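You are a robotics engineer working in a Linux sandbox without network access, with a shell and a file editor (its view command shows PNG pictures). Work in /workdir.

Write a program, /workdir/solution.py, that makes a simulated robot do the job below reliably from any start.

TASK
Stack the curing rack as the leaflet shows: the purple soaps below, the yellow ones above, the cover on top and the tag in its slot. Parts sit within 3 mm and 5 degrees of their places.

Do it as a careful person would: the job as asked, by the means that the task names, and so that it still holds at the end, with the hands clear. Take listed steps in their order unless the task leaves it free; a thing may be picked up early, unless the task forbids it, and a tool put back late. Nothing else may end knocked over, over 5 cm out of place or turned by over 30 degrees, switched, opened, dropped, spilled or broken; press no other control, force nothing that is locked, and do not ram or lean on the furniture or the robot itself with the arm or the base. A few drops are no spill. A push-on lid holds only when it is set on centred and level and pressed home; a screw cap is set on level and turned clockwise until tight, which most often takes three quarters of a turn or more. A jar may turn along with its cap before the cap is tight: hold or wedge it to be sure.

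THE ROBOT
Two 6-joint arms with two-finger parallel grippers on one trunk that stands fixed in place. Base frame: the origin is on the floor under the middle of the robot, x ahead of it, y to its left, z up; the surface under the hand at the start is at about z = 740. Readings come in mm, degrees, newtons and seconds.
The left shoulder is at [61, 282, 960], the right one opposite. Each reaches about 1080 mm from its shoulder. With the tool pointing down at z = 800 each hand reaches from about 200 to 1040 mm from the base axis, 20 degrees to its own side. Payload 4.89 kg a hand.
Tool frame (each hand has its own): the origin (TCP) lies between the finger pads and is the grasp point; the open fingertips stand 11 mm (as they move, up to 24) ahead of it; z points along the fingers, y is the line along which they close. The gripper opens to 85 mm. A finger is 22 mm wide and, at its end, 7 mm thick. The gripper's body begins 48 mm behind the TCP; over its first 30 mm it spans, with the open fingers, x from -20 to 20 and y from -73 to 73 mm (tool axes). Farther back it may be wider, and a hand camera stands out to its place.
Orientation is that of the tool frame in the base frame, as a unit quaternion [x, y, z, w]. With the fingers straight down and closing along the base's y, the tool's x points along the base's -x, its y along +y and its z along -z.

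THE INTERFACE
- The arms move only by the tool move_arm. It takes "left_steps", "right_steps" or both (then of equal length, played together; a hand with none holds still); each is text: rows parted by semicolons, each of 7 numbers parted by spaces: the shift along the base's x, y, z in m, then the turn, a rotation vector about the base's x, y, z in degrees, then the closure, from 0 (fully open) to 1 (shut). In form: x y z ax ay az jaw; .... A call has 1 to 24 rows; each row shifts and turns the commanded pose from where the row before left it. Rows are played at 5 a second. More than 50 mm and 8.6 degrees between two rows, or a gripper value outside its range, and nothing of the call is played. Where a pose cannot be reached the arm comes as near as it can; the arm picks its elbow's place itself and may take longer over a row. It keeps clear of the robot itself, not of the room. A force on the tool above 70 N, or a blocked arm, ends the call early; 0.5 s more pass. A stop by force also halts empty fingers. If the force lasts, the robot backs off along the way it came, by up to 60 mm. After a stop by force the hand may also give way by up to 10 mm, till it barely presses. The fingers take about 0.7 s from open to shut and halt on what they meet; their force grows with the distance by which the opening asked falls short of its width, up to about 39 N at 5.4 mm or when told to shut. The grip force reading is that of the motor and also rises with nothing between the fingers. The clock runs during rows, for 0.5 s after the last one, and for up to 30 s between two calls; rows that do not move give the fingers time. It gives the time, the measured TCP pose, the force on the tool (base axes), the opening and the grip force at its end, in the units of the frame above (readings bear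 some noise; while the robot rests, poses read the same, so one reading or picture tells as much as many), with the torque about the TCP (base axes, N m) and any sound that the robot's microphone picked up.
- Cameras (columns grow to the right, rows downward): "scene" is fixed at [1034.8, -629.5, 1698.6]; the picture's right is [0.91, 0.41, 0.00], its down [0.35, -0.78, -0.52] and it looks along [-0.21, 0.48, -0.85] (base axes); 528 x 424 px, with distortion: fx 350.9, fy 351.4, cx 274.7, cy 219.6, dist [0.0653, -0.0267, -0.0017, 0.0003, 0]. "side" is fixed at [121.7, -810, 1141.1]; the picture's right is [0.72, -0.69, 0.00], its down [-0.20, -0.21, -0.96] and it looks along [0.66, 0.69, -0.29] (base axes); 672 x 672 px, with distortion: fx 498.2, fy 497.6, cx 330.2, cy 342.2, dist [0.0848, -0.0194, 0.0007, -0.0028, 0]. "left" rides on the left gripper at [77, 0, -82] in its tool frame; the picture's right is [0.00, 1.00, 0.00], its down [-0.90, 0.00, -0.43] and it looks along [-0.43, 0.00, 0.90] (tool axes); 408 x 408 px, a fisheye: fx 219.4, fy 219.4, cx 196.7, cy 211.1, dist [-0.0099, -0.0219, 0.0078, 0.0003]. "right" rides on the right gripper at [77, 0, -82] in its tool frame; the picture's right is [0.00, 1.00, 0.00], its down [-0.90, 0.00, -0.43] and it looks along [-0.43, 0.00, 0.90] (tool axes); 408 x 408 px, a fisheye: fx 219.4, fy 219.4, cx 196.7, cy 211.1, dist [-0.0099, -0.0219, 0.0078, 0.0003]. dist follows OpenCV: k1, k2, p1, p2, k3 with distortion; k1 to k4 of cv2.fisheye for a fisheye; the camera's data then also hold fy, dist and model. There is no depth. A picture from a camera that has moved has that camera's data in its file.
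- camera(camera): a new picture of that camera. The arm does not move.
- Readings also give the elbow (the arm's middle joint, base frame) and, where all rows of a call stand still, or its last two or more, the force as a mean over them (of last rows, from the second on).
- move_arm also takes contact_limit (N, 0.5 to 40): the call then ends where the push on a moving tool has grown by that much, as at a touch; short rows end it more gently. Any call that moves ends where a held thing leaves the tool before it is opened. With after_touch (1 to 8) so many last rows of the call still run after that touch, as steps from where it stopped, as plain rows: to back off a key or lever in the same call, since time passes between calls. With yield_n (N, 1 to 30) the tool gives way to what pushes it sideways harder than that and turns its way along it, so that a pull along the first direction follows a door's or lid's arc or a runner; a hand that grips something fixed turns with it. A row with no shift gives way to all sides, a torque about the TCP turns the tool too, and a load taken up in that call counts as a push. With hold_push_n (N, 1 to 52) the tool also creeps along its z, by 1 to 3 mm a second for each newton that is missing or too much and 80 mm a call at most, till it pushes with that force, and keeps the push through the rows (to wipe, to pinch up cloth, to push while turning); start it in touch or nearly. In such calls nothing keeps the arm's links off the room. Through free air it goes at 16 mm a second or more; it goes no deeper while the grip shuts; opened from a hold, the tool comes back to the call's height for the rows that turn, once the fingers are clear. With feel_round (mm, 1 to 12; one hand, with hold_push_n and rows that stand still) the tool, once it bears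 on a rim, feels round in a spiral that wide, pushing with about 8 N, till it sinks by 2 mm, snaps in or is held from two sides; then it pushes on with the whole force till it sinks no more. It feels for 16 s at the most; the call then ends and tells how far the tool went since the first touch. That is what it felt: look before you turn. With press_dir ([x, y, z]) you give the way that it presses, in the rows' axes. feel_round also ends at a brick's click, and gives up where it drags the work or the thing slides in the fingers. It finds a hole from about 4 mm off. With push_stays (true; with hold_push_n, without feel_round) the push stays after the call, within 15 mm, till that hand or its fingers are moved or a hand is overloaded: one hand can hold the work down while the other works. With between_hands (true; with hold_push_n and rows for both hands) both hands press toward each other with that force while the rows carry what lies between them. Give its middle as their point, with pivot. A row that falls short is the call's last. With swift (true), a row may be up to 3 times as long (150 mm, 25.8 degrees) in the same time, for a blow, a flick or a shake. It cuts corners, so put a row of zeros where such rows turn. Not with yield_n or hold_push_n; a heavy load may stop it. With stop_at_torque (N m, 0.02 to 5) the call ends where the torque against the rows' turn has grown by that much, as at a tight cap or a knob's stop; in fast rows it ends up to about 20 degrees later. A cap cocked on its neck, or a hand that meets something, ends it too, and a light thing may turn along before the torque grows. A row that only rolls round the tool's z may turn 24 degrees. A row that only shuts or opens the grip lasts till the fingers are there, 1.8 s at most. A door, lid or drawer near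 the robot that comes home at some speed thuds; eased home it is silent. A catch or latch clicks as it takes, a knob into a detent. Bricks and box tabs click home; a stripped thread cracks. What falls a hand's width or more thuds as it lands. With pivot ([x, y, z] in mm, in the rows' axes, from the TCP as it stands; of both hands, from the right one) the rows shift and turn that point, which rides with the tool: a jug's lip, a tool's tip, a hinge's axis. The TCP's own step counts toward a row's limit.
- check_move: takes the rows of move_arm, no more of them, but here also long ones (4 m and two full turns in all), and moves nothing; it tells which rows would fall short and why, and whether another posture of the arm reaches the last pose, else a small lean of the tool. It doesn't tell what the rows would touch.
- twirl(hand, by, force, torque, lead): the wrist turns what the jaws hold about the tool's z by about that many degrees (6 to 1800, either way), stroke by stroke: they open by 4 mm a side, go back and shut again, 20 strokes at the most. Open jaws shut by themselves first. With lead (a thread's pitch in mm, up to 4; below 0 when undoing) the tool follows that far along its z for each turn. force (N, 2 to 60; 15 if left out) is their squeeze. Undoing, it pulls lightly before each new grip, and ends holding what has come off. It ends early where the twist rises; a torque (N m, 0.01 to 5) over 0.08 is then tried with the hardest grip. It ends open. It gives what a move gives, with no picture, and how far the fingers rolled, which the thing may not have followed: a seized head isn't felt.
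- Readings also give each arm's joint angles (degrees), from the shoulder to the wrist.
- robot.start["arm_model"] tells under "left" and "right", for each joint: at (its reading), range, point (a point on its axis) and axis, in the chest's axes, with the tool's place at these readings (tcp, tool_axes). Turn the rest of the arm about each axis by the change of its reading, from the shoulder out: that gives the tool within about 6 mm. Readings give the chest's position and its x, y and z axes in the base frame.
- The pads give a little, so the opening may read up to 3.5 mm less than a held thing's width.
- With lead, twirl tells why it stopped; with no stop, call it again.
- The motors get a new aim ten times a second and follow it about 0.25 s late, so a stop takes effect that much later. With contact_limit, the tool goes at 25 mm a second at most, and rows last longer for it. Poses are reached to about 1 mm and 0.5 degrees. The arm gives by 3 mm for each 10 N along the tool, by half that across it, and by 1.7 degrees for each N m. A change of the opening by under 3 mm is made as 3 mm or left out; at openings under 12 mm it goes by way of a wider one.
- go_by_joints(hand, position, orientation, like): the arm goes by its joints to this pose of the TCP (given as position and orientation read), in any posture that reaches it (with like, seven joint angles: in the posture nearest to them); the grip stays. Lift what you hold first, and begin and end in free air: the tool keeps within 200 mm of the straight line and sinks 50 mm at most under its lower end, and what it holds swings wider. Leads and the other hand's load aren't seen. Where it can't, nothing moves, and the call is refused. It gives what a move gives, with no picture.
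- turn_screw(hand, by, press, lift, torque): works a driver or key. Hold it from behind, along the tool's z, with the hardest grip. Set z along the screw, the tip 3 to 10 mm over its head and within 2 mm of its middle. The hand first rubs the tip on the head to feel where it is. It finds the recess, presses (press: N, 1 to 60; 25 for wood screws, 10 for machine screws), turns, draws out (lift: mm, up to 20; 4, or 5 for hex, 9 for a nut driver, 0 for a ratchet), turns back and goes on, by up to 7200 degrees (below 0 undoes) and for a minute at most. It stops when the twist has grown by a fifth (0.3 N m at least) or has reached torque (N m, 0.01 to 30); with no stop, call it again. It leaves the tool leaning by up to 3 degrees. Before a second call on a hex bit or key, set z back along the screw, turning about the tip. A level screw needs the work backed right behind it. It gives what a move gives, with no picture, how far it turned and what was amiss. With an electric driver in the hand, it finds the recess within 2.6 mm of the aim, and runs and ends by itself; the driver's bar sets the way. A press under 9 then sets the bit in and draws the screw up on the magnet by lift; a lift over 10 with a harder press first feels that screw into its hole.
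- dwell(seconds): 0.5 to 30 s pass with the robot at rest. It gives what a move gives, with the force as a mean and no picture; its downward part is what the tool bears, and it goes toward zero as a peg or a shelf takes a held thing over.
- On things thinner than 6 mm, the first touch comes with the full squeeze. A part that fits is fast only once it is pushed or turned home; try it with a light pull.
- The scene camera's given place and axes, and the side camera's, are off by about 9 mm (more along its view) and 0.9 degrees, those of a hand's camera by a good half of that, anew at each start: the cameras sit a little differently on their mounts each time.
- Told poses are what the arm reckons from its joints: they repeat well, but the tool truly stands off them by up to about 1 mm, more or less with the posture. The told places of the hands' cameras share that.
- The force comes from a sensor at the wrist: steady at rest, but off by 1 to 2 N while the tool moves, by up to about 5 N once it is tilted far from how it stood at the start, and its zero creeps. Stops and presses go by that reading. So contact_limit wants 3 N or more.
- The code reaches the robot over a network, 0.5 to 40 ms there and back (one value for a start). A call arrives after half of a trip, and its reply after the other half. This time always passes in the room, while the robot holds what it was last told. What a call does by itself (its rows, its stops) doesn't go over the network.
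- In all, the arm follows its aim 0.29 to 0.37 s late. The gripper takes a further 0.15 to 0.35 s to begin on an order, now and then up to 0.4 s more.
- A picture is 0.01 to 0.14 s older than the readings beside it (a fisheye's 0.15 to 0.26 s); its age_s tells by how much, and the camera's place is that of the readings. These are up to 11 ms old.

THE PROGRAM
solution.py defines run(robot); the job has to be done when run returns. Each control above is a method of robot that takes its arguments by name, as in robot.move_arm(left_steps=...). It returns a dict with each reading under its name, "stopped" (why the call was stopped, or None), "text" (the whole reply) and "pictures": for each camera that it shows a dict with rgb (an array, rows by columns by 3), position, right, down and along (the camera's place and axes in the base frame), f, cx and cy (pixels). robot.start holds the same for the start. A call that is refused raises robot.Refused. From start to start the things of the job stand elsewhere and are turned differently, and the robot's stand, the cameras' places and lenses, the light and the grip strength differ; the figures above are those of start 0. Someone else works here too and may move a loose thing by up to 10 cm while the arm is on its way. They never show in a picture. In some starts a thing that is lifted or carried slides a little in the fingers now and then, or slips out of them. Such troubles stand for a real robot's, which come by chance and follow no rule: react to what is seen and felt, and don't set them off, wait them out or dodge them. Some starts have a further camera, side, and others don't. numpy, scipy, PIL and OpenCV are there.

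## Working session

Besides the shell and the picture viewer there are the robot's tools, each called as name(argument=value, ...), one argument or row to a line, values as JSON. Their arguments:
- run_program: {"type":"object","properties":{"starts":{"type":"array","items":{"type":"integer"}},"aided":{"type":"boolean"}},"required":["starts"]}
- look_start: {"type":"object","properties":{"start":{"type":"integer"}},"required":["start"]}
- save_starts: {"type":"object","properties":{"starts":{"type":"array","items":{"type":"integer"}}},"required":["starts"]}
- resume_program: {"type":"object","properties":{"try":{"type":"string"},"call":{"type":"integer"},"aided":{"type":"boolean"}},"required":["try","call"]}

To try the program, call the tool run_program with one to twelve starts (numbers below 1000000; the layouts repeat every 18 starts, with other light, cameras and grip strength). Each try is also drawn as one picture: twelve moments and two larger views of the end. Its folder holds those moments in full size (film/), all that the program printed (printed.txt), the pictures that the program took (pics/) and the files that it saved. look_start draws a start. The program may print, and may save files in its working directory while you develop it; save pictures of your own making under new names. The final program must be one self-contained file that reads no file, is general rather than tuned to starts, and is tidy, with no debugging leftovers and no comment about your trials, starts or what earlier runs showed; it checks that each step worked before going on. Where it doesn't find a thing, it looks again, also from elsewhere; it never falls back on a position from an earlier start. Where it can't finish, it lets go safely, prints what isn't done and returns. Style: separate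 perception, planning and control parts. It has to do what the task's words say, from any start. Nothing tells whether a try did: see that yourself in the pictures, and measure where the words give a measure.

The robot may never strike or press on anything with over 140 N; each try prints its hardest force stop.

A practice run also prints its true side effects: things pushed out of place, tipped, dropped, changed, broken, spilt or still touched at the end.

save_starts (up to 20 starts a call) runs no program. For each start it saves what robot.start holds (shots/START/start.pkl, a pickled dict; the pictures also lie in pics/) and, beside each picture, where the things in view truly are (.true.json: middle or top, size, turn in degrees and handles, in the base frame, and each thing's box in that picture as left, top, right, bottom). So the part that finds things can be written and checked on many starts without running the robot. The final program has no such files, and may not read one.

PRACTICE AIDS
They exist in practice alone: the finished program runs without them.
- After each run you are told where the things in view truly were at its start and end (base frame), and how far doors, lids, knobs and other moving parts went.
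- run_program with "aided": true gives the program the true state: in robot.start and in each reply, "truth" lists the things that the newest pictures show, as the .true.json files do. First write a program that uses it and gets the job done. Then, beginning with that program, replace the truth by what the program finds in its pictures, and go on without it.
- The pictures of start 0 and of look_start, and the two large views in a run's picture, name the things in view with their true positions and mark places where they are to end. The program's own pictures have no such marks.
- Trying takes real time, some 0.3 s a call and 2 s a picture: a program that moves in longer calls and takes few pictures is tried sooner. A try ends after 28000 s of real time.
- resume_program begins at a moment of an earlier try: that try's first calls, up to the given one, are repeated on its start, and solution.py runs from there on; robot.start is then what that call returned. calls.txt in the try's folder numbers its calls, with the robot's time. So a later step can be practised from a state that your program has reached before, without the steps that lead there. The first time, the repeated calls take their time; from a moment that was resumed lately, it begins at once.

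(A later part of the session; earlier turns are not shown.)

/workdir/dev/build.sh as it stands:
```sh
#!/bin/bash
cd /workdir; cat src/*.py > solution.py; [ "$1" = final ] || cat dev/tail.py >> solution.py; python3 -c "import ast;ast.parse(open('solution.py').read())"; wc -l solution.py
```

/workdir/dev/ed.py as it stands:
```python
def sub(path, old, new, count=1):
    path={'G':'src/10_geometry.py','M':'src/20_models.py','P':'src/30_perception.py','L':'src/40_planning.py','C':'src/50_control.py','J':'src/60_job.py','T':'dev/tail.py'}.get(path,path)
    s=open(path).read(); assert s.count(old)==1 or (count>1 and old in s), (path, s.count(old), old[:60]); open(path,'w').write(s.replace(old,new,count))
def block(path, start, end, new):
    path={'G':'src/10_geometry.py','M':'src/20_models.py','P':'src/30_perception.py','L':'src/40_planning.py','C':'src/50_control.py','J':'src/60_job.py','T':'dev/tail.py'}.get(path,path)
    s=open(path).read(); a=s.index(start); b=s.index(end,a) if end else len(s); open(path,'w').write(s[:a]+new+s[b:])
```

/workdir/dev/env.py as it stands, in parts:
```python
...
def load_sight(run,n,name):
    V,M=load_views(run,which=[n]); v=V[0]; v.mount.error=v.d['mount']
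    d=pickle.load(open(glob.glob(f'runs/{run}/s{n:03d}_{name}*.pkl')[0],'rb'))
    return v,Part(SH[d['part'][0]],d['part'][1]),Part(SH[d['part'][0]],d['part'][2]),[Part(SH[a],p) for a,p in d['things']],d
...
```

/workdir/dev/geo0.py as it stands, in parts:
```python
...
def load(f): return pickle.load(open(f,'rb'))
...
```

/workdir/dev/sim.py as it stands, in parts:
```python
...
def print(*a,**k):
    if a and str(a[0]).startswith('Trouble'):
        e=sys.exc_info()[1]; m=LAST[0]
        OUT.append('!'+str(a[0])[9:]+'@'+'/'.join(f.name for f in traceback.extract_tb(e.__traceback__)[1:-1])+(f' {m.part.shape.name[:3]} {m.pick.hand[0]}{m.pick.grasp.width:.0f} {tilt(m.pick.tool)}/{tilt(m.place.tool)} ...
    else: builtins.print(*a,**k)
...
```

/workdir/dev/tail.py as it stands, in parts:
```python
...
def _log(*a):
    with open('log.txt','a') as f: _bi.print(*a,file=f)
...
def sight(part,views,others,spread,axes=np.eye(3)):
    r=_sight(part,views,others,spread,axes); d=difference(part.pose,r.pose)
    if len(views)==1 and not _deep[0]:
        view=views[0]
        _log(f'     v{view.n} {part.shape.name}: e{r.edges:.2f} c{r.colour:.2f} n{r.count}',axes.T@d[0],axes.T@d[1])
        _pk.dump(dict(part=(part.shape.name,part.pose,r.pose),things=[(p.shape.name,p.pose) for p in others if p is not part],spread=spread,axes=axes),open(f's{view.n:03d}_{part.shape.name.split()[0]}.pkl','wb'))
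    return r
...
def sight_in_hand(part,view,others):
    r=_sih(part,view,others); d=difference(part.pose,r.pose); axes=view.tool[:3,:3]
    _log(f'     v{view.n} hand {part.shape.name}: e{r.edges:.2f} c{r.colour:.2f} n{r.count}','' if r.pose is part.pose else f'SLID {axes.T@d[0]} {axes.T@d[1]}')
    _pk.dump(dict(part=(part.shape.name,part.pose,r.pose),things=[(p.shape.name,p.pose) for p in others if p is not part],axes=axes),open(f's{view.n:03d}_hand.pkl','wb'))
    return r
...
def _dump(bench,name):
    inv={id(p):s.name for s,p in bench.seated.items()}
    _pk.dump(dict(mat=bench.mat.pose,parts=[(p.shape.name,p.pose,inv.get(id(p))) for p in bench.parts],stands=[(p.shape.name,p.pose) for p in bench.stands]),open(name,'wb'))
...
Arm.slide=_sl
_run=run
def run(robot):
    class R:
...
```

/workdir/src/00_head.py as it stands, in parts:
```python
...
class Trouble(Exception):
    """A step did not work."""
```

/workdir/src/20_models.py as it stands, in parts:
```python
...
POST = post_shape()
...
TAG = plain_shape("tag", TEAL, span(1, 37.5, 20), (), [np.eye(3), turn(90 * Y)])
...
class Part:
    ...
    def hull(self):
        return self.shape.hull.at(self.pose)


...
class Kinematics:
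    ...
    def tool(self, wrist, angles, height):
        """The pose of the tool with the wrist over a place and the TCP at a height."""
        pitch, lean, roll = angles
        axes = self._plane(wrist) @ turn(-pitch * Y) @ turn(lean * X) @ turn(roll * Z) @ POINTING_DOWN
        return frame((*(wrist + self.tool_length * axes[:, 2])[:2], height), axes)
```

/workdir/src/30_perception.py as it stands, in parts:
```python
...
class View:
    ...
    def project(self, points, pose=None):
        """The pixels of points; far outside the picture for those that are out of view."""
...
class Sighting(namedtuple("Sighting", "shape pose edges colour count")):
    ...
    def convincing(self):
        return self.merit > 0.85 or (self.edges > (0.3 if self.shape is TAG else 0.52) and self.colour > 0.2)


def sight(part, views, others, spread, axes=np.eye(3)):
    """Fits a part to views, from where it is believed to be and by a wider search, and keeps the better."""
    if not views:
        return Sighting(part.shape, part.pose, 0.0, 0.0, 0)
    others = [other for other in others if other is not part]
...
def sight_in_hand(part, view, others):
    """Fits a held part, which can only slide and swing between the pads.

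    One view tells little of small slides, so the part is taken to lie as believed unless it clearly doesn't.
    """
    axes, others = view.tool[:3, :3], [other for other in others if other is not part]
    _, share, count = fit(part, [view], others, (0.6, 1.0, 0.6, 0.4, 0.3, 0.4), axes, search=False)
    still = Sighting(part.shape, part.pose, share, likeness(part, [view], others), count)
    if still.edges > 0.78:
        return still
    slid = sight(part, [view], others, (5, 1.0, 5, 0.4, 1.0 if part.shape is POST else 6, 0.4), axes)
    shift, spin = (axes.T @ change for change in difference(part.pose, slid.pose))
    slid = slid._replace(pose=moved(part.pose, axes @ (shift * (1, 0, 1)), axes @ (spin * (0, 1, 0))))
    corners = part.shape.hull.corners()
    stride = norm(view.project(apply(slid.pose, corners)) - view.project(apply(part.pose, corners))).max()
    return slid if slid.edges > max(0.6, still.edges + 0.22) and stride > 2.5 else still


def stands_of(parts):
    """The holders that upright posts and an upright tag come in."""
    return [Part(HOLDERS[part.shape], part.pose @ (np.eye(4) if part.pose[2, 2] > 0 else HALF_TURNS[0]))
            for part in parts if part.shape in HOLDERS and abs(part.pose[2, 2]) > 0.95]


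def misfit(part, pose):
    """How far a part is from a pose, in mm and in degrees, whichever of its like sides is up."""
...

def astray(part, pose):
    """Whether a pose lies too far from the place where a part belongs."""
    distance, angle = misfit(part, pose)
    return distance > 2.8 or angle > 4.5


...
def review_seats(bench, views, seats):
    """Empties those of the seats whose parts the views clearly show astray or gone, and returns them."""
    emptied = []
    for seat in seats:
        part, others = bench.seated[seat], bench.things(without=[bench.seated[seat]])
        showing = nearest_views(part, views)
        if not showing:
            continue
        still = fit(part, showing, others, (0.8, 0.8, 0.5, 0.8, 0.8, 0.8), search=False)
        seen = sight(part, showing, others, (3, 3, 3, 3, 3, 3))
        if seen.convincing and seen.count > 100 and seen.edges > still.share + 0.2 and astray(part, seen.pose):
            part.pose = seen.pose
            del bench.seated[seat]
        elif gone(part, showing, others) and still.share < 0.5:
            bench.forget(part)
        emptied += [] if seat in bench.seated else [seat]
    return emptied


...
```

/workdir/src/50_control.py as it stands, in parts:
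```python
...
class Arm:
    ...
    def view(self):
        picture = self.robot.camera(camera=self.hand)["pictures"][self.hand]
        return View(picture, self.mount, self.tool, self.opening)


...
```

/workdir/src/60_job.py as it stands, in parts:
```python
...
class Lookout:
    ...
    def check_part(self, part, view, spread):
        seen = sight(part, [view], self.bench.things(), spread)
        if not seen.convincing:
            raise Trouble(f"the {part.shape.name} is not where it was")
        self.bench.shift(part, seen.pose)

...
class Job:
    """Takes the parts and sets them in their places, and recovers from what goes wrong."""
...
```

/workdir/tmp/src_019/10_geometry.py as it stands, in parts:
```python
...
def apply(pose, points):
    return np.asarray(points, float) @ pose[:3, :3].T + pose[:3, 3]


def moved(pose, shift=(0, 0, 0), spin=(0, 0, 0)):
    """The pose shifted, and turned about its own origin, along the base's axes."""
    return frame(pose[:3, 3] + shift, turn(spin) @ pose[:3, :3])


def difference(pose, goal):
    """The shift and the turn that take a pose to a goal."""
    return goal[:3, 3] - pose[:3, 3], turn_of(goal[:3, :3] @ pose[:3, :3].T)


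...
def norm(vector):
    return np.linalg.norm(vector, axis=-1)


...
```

View /workdir/tmp/a.png

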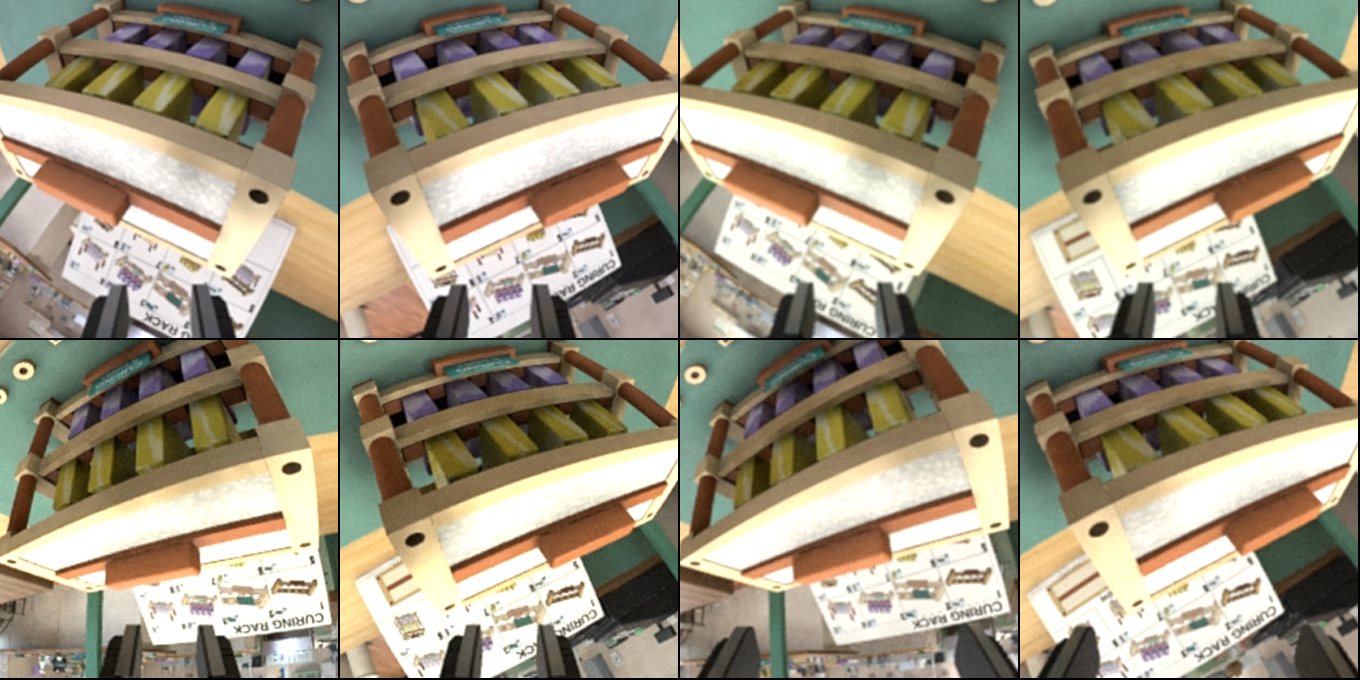

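```bash
cd /workdir && sed -n '/^move .*cover/,$p' runs/025_start49/log.txt | grep -v "^review" | sed -E 's/ +/ /g' | cut -c1-150 | head -70; grep -B8 -A12 "tag slipped" runs/025_start43/log.txt | grep -v "^review"| cut -c1-150;  grep -B4 -A6 "post slipped" runs/025_start49/log.txt | grep -v "^review"| cut -c1-150
```

```text
move [587] t1675 cover [ 919. -259. 749.] cover right 79.0 [ 0.26 0.01 -0.97] [ 0.26 0.01 -0.97] cpu0
 v158 cover: e0.55 c0.99 n818 [ 0.13 -0.52 0.04] [-0. 0.01 0.03]
 v159 cover: e0.58 c0.99 n784 [ 0.02 -0.03 0.01] [-0. 0.01 -0.01]
 v160 cover: e0.63 c0.94 n523 [0.72 0.15 1.24] [-0.06 0.08 0.04]
 v160 hand cover: e0.63 c0.94 n523 SLID [0.72 0. 1.24] [-0. 0.08 -0. ]
 v161 cover: e0.54 c0.97 n571 [1.91 0.24 6.63] [-0.08 0.61 0.12]
 v161 hand cover: e0.15 c0.65 n522 
 lower [0. 0. 0.] False at [-0.68 -0.03 13.25] [-0.7 -0.4 -0.2] w 80.1
 v162 cover: e0.52 c0.97 n651 [-1.51 0.04 7.58] [-0.04 -4.27 0.14]
 v162 hand cover: e0.20 c0.70 n522 
 lower [0. 0. 0.] False at [-0.71 0.08 13.36] [-0.7 -1. -0.5] w 80.1
 lower [1. 0. 0.] False at [ 0.49 -0.22 13.46] [-0.9 -0.7 -1.1] w 80.1
 lower [-0.8 0.6 -0. ] False at [-1.02 0.78 13.27] [-0.6 -0.7 -0.8] w 80.1
 lower [ 0.3 -0.9 0. ] False at [ 0.39 -0.92 13.46] [-0.8 -0.6 -1.2] w 80.1
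 lower [0.3 1. 0. ] False at [ 0.8 1.48 13.46] [-0.6 -1. -1.3] w 80.1
 lower [-0.8 -0.6 -0. ] False at [-0.51 -0.32 13.56] [-0.1 -0.6 -1.1] w 80.1
 v163 cover: e0.49 c0.98 n647 [-1.57 0.01 7.24] [-0.02 -3.97 0.13]
 v163 hand cover: e0.20 c0.71 n523 
 lower [0. 0. 0.] False at [-0.11 0.08 13.36] [-0.7 -0.9 -1.2] w 80.1
 lower [2. 0. 0.] False at [ 1.1 -0.38 13.46] [-0.8 -0.5 -1.1] w 80.1
 lower [-1.4 1.4 -0. ] False at [-1.21 1.61 13.16] [-0.3 -1.3 -1.2] w 80.1
 lower [ 0. -2. 0.] False at [-0.11 -2.62 13.36] [ 0. -0.2 -1.4] w 80.1
 lower [1.4 1.4 0. ] False at [ 1.2 1.67 13.46] [-0.4 -1.2 -1.4] w 80.1
 lower [-2. -0. -0.] False at [-2.59 -0.27 8.96] [-0.3 -0.6 -3. ] w 80.1
 lower [ 1.4 -1.4 0. ] False at [ 0.35 -1.32 7.24] [ 0.1 -0.1 -3.5] w 80.1
 lower [-0. 2. -0.] False at [-0.55 1.17 7.34] [ 0.1 -0.7 -3. ] w 80.1
 lower [-1.4 -1.4 -0. ] False at [-1.69 -1.98 7.75] [ 0. -0.5 -2.8] w 80.1
!!! [671] Trouble: the cover does not go in.
 v164 cover: e0.66 c0.95 n569 [1.49 0.18 6.44] [-0.07 -0.59 0.12]
 v164 hand cover: e0.66 c0.95 n569 SLID [ 1.49 -0. 6.44] [-0. -0.59 -0. ]
stock [715] v165-178 lacking {} stands 9
move [722] t2154 cover [ 921. -258. 749.] cover right 18.0 [-0.01 0.5 -0.87] [-0.01 0.5 -0.87] cpu0
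 v181 cover: e0.79 c0.99 n610 [-0.05 -1.29 -0.11] [ 0.05 -0. -0.02]
 v182 cover: e0.78 c0.99 n482 [ 0.07 -0.08 -0.18] [ 0.05 0.04 -0.05]
 v183 cover: e0.74 c0.98 n359 [0.73 0.68 1.15] [0.06 0.22 0.09]
 v183 hand cover: e0.67 c0.96 n352 
 v184 cover: e0.79 c0.98 n359 [0.63 0.87 1.23] [0.07 0.21 0.11]
 v184 hand cover: e0.70 c0.96 n352 
 lower [0. 0. 0.] False at [ 0.7 0.7 11.55] [-0.6 -1.1 -1.9] w 17.8
 v185 cover: e0.80 c0.98 n359 [0.58 0.64 1.13] [0.08 0.24 0.09]
 v185 hand cover: e0.68 c0.97 n349 
 lower [0. 0. 0.] True at [ 0.77 -0.21 1.05] [-0.2 -1.3 -2. ] w 17.8
 v186 cover: e0.82 c0.99 n522 [ 0.17 -0.26 -0.26] [-0. 0.12 -0.19]
 gone? v187 tag [749. 34. 784.] n326 l0.19
!!! [761] The rack is stacked.
end 761 2248
calibrated 0.85 10 [ 2.92  0.18 -0.52 -0.22  0.    0.01]
calibrated 0.86 10 [ 1.57  1.16  5.51 -0.85  0.2  -0.21]
stock [57] v0-23 lacking {} stands 9
move [57] t229 tag [625.  36. 769.] tag right 2.0 [-0.  0. -1.] [-0.  0. -1.] cpu0
     v24 tag: e0.97 c0.95 n91 [-0.21  0.18 -0.  ] [-0.    0.    0.44]
     v25 tag: e0.86 c0.89 n100 [ 0.07  0.16 -0.  ] [ 0.    0.   -0.09]
   stop [65] stopped in row 6 (right hand): the held thing left the tool; the commanded pose is now the measured one
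!!! [65] Trouble: the tag slipped out of the fingers.
stock [99] v26-39 lacking {'tag': 1} stands 9
stock [127] v40-51 lacking {} stands 9
   new tag [625.  37. 769.] [ 0. -0.  1.]
move [127] t396 tag [625.  37. 769.] tag left 2.0 [ 0. -0. -1.] [ 0.  0. -1.] cpu0
     v52 tag: e0.87 c0.85 n107 [ 0.12 -0.19  0.01] [0.   0.   0.62]
     v53 tag: e0.83 c0.91 n116 [ 0.18 -0.13  0.01] [ 0.    0.   -0.27]
     v54 base: e0.81 c0.92 n659 [ 0.65 -0.79  0.04] [ 0.   -0.    0.04]
     v55 base: e0.80 c0.92 n633 [ 0.22 -0.1   0.03] [ 0. -0. -0.]
   lower [0. 0. 0.] False at [-0.16 -0.06 14.23] [-0.8 -0.3  1.5] w 2.0
     v56 base: e0.83 c0.92 n625 [-0.16 -0.15  0.03] [ 0.   -0.   -0.01]
move [262] t818 post [ 688. -120.  795.] lower post 2 right 20.0 [ 0.25 -0.06 -0.97] [ 0.25  0.07 -0.97] cpu7
     v71 post: e0.85 c0.97 n137 [ 0.11 -0.09 -0.05] [-0.03 -0.03  0.  ]
     v72 post: e0.80 c0.97 n142 [ 0.1   0.14 -0.09] [-0.01 -0.03  0.  ]
   stop [273] stopped in row 5 (right hand): the held thing left the tool; the commanded pose is now the measured one
!!! [273] Trouble: the post slipped out of the fingers.
     gone? v80 tag [749.  33. 785.] n947 l0.11
stock [307] v73-86 lacking {} stands 9
   new post [ 688. -121.  795.] [-0. -0.  1.]
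move [307] t935 post [ 691. -230.  795.] lower post 2 right 20.0 [ 0.25  0.07 -0.97] [ 0.25  0.07 -0.97] cpu5
     v87 post: e0.79 c0.93 n136 [-0.24  0.2  -0.06] [ 0.05 -0.02 -0.  ]
```

```bash
cd /workdir && python3 - <<'E'
exec(open('dev/ed.py').read())
sub('P','''        return self.merit > 0.85 or (self.edges > (0.3 if self.shape is TAG else 0.52) and self.colour > 0.2)
''','''        return self.merit > 0.85 or (self.edges > (0.3 if self.shape is TAG else 0.52) and self.colour > 0.2)

    @property
    def plausible(self):
        """Whether it is good enough for a part that was expected just there."""
        return self.convincing or (self.edges > 0.3 and self.colour > 0.6)
''')
block('P','''    slid = sight(part, [view], others, (5, 1.0, 5''','def stands_of','''    slid, swung = (sight(part, [view], others, (5, 1.0, 5, 0.4, swing, 0.4), axes) for swing in (1.0, 6.0))
    if part.shape is not POST and swung.edges > slid.edges + 0.05:
        slid = swung
    shift, spin = (axes.T @ change for change in difference(part.pose, slid.pose))
    slid = slid._replace(pose=moved(part.pose, axes @ (shift * (1, 0, 1)), axes @ (spin * (0, 1, 0))))
    corners = part.shape.hull.corners()
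    stride = norm(view.project(apply(slid.pose, corners)) - view.project(apply(part.pose, corners))).max()
    return slid if slid.edges > max(0.45, still.edges + 0.22) and stride > 2.5 else still


''')
sub('P','''def astray(part, pose):
    """Whether a pose lies too far from the place where a part belongs."""
    distance, angle = misfit(part, pose)
    return distance > 2.8 or angle > 4.5''','''def astray(part, pose, doubt=0.0):
    """Whether a pose, measured with so many mm of doubt, lies too far from the place where a part belongs."""
    distance, angle = misfit(part, pose)
    return distance > 2.8 + doubt or angle > 4.5''')
sub('P','''        if seen.convincing and seen.count > 100 and seen.edges > still.share + 0.2 and astray(part, seen.pose):''',
'''        if seen.convincing and seen.count > 100 and seen.edges > still.share + 0.2 and astray(part, seen.pose, 2.0):''')
sub('J','''        if not seen.convincing:
            raise Trouble(f"the {part.shape.name} is not where it was")''','''        if not seen.plausible:
            raise Trouble(f"the {part.shape.name} is not where it was")''')
E
cat dev/sim.py dev/gen.py; ls dev
```

```text
# kinematic dry run of the whole Job, without pictures
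exec(open('dev/env.py').read())
class Robot:
    Refused=RuntimeError
    def __init__(s,n): s.start=dict(start(n%18)); s.r=dict(s.start); s.r['stopped']=None; s.calls=0; s.width=None
    def move_arm(s,**k):
        s.calls+=1
        for h in HANDS:
            if h+'_steps' in k:
                T=toolpose(s.r,h)
                for row in k[h+'_steps'].split(';'):
                    v=np.array(row.split(),float); T=moved(T,v[:3]*1000,v[3:6])
                s.r[h+'_position']=T[:3,3]; s.r[h+'_orientation']=Rotation.from_matrix(T[:3,:3]).as_quat()
                s.r[h+'_grip_width']=s.width if v[6]==1 else 85.3-85.6*v[6]
        return dict(s.r)
Arm.view=lambda s: 1
for f in ('check_part','check_rack','check_surroundings','check_load','check_seated'): setattr(Lookout,f,lambda *a,**k: None)
def follow_rack(*a): pass
def review_seats(*a): return []
def take_stock(*a): pass
def _acq(s):
    s.survey()
    for a in s.crew.arms.values():
        a.mount.calibrated=any(s.crew.nearer(apply(s.bench.mat.pose,(0,y,0))) is a for y in (400,-400))
        if a.mount.calibrated:
            s.crew.park(s.crew.other(a)); base=s.bench.base; n=0
            for twist in (-120,-75,-30,15,60,105):
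                n+=bool(s.crew.look(a,base.position+turn(twist*Z)@(-70 if twist%2 else -20,0,230),base.position,twists=(twist,twist-20,twist+20)))
            if n<3: OUT.append(f'CAL{a.hand[0]}{n}')
Lookout.get_acquainted=_acq
_g=Job.grasp
def _grasp(s,arm,part,hold): arm.robot.width=hold.grasp.width; _g(s,arm,part,hold)
Job.grasp=_grasp
def _lo(s,arm,pose,depth,offsets,leeway): arm.slide(arm.holding_at(pose)); return True
Job.lower=_lo
_sd=Job.release
def _rel(s,arm,pose,opening): arm.slide(arm.holding_at(pose)); _sd(s,arm,pose,opening)
Job.release=_rel
tilt=lambda T: round(np.degrees(np.arccos(min(1,-T[2,2]))))
OUT=[]; VERBOSE=[False]; MOVES=[0]; LAST=[None]
_nm=Planner.next_move
def _next(s,seats):
    m=_nm(s,seats); LAST[0]=m
    if s.barred: OUT.append(f'b{len(s.barred)}')
    if m:
        MOVES[0]+=1
        if VERBOSE[0] or m.part.shape is not seats[0].shape: OUT.append(f"{m.part.shape.name[:3]}{'' if m.seat else '>'} {m.pick.hand[0]}{m.pick.grasp.width:.0f} {tilt(m.pick.tool)}/{tilt(m.place.tool)}")
    return m
Planner.next_move=_next
import builtins,traceback
def print(*a,**k):
    if a and str(a[0]).startswith('Trouble'):
        e=sys.exc_info()[1]; m=LAST[0]
        OUT.append('!'+str(a[0])[9:]+'@'+'/'.join(f.name for f in traceback.extract_tb(e.__traceback__)[1:-1])+(f' {m.part.shape.name[:3]} {m.pick.hand[0]}{m.pick.grasp.width:.0f} {tilt(m.pick.tool)}/{tilt(m.place.tool)}' if m else ''))
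    else: builtins.print(*a,**k)
def dry(b,n,verbose=False):
    OUT.clear(); VERBOSE[0]=verbose; MOVES[0]=0; t=time.time(); r=Robot(n); job=Job({h:Arm(r,h) for h in HANDS},b); job.work()
    try:
        for a in job.arms.values(): job.crew.park(a)
    except Trouble: OUT.append('!park')
    print('FAIL' if b.waiting() else 'ok',MOVES[0],f'{time.time()-t:.0f}s',' | '.join(OUT),flush=True); return job
def first(run): return load_bench(sorted(glob.glob(f'runs/{run}/p[0-9]*.pkl'))[0]),int(run.split('start')[1])
def explain():
    _w=Space.way
    def way(self,start,goal,floor):
        r=_w(self,start,goal,floor)
        if r is None:
            k=self.kinematics
            for n,T in (('start',start),('goal',goal)):
                for rise in (0,30,90,200):
                    U=self.raised(T,T[2,3]+rise); gs=[Space(k,self.obstacles[i:i+1],self.hand,self.load).gap(U,20) for i in range(len(self.obstacles.half))]
                    print(' ',n,rise,U[:3,3].round(),U[:3,2],k.posture(U).angles.round(),round(k.posture(U).ease),round(min(gs),1),np.argmin(gs),'/',len(gs),self.obstacles.middle[np.argmin(gs)].round())
            print(OUT[-3:]); traceback.print_stack(limit=5); sys.exit()
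        return r
    Space.way=way
if __name__=='__main__':
    if '-x' in sys.argv: explain()
    for run in [a for a in sys.argv[1:] if a[0]!='-']:
        print(run,end=' '); dry(*first(run),'-v' in sys.argv)
exec(open('dev/sim.py').read().split("if __name__")[0])
def generate(seed):
    rng=np.random.default_rng(seed); u=rng.uniform; kind=seed%10
    if kind==0: mat,n=frame((588+u(-20,20),474+u(-20,20),749),turn(u(40,48)*Z)),2
    else: mat,n=frame((rng.choice([760,810,860])+u(-3,3),u(-70,40),749),turn(u(-2.5,2.5)*Z)),int(rng.choice([0,1,3,4,5,6,7,8]))
    b=Bench(mat)
    def add(shape,x,y,yaw,stance=0,z=0,force=False):
        pose=frame((x,y,z),turn(yaw*Z))@shape.stances[stance]
        if shape in SOAPS and stance:
            for ax,d in ((0,-X),(1,Y),(1,-Y)):
                if pose[:3,3]@d>MAT_HALF[ax]:
                    over=(shape.hull.at(pose).corners()@d).max()-MAT_HALF[ax]; piv=frame(d*MAT_HALF[ax])
                    pose=piv@frame(rotation=turn(np.degrees(np.arcsin(9/over))*np.cross(Z,d)))@inverse(piv)@pose; break
        p=Part(shape,mat@pose)
        if not force and p.hull().gap(b.obstacles()[2:],10)<u(0.5,8): return None
        b.parts.append(p); return p
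    add(TAG,-135,0,0,force=True)
    for y in (95,150,205,260):
        for s in (1,-1): add(POST,-130,s*y,0,force=True)
    b.stands=stands_of(b.parts)
    while not add(BASE,*((-5,0,0) if u()<.7 else (u(-25,5),u(-15,15),u(-10,10)))): pass
    flat=[]
    for shape,s in ((PURPLE_SOAP,1),(YELLOW_SOAP,-1)):
        for y in (180,240,300,360):
            if u()>.35 or not add(shape,-42,s*y,90*0+u(-4,4)): flat.append((shape,s))
    while not add(TRAY,*((98,295,0) if u()<.4 else (u(98,180),u(290,380),u(-35,35) if u()<.8 else u(60,120)))): pass
    while not add(COVER,*((98,-295,0) if u()<.4 else (u(98,170),-u(290,400),u(-35,35) if u()<.8 else u(60,120)))): pass
    for shape,s in flat:
        while not add(shape,u(-184,15),s*u(50,445),u(0,180),1): pass
    return b,n
if __name__=='__main__':
    if '-x' in sys.argv: explain()
    a=[int(v) for v in sys.argv[1:] if v[0]!='-']
    for seed in (range(*a) if len(a)>1 else a):
        b,n=generate(seed); print(seed,b.mat.position[:2].round(),end=' '); dry(b,n,'-v' in sys.argv)
brief.sh
build.sh
dims.py
e1.py
e2.py
e3.py
e4.py
e5.py
e6.py
e7.py
ed.py
env.py
fake.py
gen.py
geo0.py
inhand.py
mont.py
plan_all.py
plan_rand.py
show.py
sim.py
t1.py
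t10.py
t11.py
t12.py
t13.py
t14.py
t15.py
t16.py
t17.py
t18.py
t19.py
t2.py
t20.py
t21.py
t22.py
t23.py
t24.py
t25.py
t26.py
t3.py
t30.py
t31.py
t32.py
t33.py
t4.py
t5.py
t6.py
t7.py
t8.py
t9.py
tail.py
vs.py
why.py
xlib.py
```

```bash
cd /workdir && cat > dev/t34.py <<'E'
exec(open('dev/env.py').read())
n=0
for f in sorted(glob.glob('runs/02[025]_start*/s*_hand.pkl')+glob.glob('runs/019_start*/s*_hand.pkl')):
    run=f.split('/')[1]; k=int(f.split('/')[2][1:4]); v,p0,p1,oth,d=load_sight(run,k,'hand'); n+=1
    r=sight_in_hand(p0,v,oth); ax=v.tool[:3,:3]
    new=np.concatenate([ax.T@c for c in difference(p0.pose,r.pose)]); old=np.concatenate([ax.T@c for c in difference(p0.pose,p1.pose)])
    if np.abs(new).max()>0.01 or np.abs(old).max()>0.01: print(run,k,p0.shape.name,'old',old[[0,2,4]].round(1),'new',new[[0,2,4]].round(1),round(r.edges,2),'  DIFF' if np.abs(new-old).max()>0.5 else '')
print(n)
E
(timeout 560 python3 dev/sim.py 025_start44 025_start46 025_start45 025_start49 > tmp/s1.txt 2>&1 &) ; timeout 560 python3 dev/t34.py; cat tmp/s1.txt
```

```text
019_start22 36 purple soap old [ 0.7  1.1 -0.6] new [ 0.7  1.1 -0.6] 0.98 
019_start22 46 purple soap old [-0.8 -0.1  2.3] new [-0.8 -0.1  2.3] 0.79 
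019_start22 79 yellow soap old [ 0.2  6.8 -0.8] new [-0.  7. -0.] 0.84   DIFF
019_start22 89 yellow soap old [-3.6 -0.3  1.4] new [-3.7 -1.1  0. ] 0.76   DIFF
019_start22 96 yellow soap old [0. 0. 0.] new [ 3.8  2.  -0.6] 0.81   DIFF
019_start22 97 yellow soap old [0. 0. 0.] new [ 1.8  3.7 -0.3] 0.82   DIFF
019_start22 98 yellow soap old [0. 0. 0.] new [ 1.8  3.7 -0.5] 0.84   DIFF
019_start22 116 yellow soap old [2.6 2.1 4.6] new [ 3.1  2.6 -0. ] 0.87   DIFF
019_start22 127 post old [-0.3 -0.5 -0.2] new [0. 0. 0.] 0.38 
019_start22 141 cover old [ 2.5 -0.1  0.1] new [ 2.5 -0.1  0.1] 0.93 
019_start29 36 purple soap old [ 0.2 -2.5 -0.7] new [ 0.4 -2.3 -0.2] 0.9 
019_start29 88 yellow soap old [-1.  -1.1  0.1] new [-1.  -1.1  0. ] 0.99 
019_start29 92 yellow soap old [-1.2  2.6 -2.4] new [-1.2  2.6 -2.4] 0.9 
019_start29 97 yellow soap old [-2.3  1.8  0.1] new [-2.4  2.   0.1] 0.87 
019_start29 126 cover old [-0.   1.5 -0.2] new [0. 0. 0.] 0.7   DIFF
020_start18 101 purple soap old [-0.8 -0.5  0.8] new [-0.9 -0.5  0.6] 0.85 
020_start20 32 purple soap old [ 2.1  2.3 -0.7] new [ 2.   2.5 -0. ] 0.83   DIFF
020_start20 83 yellow soap old [-2.6  0.9  1.4] new [-2.6  0.9  1.4] 0.81 
020_start37 32 purple soap old [-1.8  0.3  1.3] new [-1.8  0.3  1.3] 0.9 
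020_start37 42 purple soap old [-0.6 -0.3  2.9] new [-0.6 -0.3  2.9] 0.79 
020_start37 108 yellow soap old [ 2.5  2.3 -1.9] new [ 2.5  2.3 -1.9] 0.71 
020_start37 113 yellow soap old [-2.5 -0.2  0.3] new [-2.6 -0.2  0.2] 0.82 
022_start26 36 purple soap old [-0.2  1.8  1.4] new [-0.2  1.8  1.4] 0.85 
022_start26 43 purple soap old [ 0.9  1.6 -0.7] new [ 0.8  1.7 -0.3] 0.87 
022_start26 83 yellow soap old [ 1.5  1.6 -0.7] new [ 1.4  1.8 -0. ] 0.84   DIFF
022_start42 36 purple soap old [-0.2 -1.1  1.3] new [-0.2 -1.1  1.3] 0.77 
022_start42 84 tray old [ 1.  -0.5  2.7] new [ 1.  -0.5  2.7] 0.84 
025_start43 78 purple soap old [ 1.3  1.6 -0.3] new [ 1.3  1.6 -0.1] 0.87 
025_start43 111 yellow soap old [2.  0.2 0.4] new [ 0.6  3.8 -0.1] 0.91   DIFF
025_start43 125 yellow soap old [-2.6  0.6 -0. ] new [-2.7  0.6  0. ] 0.9 
025_start44 36 purple soap old [-2.4  1.4 -1. ] new [-2.2  1.7 -0.1] 0.71   DIFF
025_start44 81 yellow soap old [-0.3  3.9 -0.1] new [ 1.2  2.8 -0. ] 0.73   DIFF
025_start44 107 yellow soap old [-1.4 -0.1 -0.1] new [-1.6 -0.1 -0. ] 0.78 
025_start45 157 yellow soap old [ 0.   2.5 -1.1] new [ 0.   2.5 -1.1] 0.97 
025_start46 108 yellow soap old [-4.9 -0.8 -0.9] new [-4.9 -0.8 -0.9] 0.83 
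025_start46 113 yellow soap old [2.  0.8 0.5] new [2.2 0.8 0. ] 0.69 
025_start46 114 yellow soap old [ 0.2  0.8 -2.3] new [ 0.2  0.8 -2.3] 0.95 
025_start46 118 yellow soap old [ 4.  -0.7 -0.1] new [ 4.  -0.7 -0. ] 0.92 
025_start46 121 yellow soap old [ 0.1 -0.4  1.1] new [ 0.1 -0.4  1.1] 0.82 
025_start46 149 cover old [-0.4  1.7 -0.6] new [0. 0. 0.] 0.39   DIFF
025_start48 42 purple soap old [-1.5  0.6  1.2] new [-1.9  0.2  0.1] 0.76   DIFF
025_start48 47 purple soap old [-1.1  0.5  2.5] new [-1.1  0.5  2.5] 0.93 
025_start48 99 yellow soap old [0.9 1.  0. ] new [0.9 1.  0. ] 0.7 
025_start48 104 yellow soap old [-1.3 -1.2 -0.3] new [-1.2 -1.2 -0.2] 0.8 
025_start48 108 yellow soap old [ 0.9  2.4 -2.3] new [ 0.9  2.4 -2.3] 0.68 
025_start48 114 yellow soap old [ 1.3  2.  -1.7] new [ 1.4  2.1 -0.5] 0.81   DIFF
025_start49 53 purple soap old [0. 0. 0.] new [ 1.1  0.3 -0.5] 0.88   DIFF
025_start49 121 yellow soap old [-1.8 -0.  -0. ] new [-1.8 -0.  -0. ] 0.83 
025_start49 125 yellow soap old [-1.1  2.6 -3.3] new [-1.1  2.6 -3.3] 0.79 
025_start49 130 yellow soap old [-1.5  0.1  0.3] new [-1.5  0.   0.1] 0.73 
025_start49 160 cover old [0.7 1.2 0.1] new [0.7 1.3 0. ] 0.63 
025_start49 161 cover old [0. 0. 0.] new [1.7 6.7 0.2] 0.54   DIFF
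025_start49 162 cover old [0. 0. 0.] new [-1.5  7.6 -4.3] 0.52   DIFF
025_start49 163 cover old [0. 0. 0.] new [-1.6  7.2 -4. ] 0.49   DIFF
025_start49 164 cover old [ 1.5  6.4 -0.6] new [ 1.5  6.4 -0.6] 0.66 
562
```

```bash
cd /workdir && sleep 240; cat tmp/s1.txt; ps aux | grep sim.py | head -3
```

```text
025_start44 ok 22 121s pos> r20 0/0
025_start46 ok 23 105s 
025_start45 ok 22 92s 
agent     7585  0.0  0.0   7696  3248 ?        S    14:51   0:00 timeout 560 python3 dev/sim.py 025_start44 025_start46 025_start45 025_start49
agent     7611  0.0  0.0   4320  2680 ?        S    14:57   0:00 grep sim.py
```

```bash
cd /workdir && cat tmp/s1.txt && python3 - <<'E'
exec(open('dev/ed.py').read())
sub('T','''_run=run
''','''_fh=Job.free_hands
def _free(self):
    _dump(self.bench,f'f{_calls[0]:04d}.pkl')
    for a in self.arms.values(): _log('   hand',a.hand,a.tool[:3,3].round(1),a.tool[:3,2],a.tool[:3,1],a.opening,a.load and a.load.shape.name)
    _pk.dump({h:(a.tool,a.opening,a.grip) for h,a in self.arms.items()},open(f'h{_calls[0]:04d}.pkl','wb'))
    _fh(self)
Job.free_hands=_free
_run=run
''')
E
dev/build.sh
```

```text
025_start44 ok 22 121s pos> r20 0/0
025_start46 ok 23 105s 
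025_start45 ok 22 92s 
2163 solution.py
```

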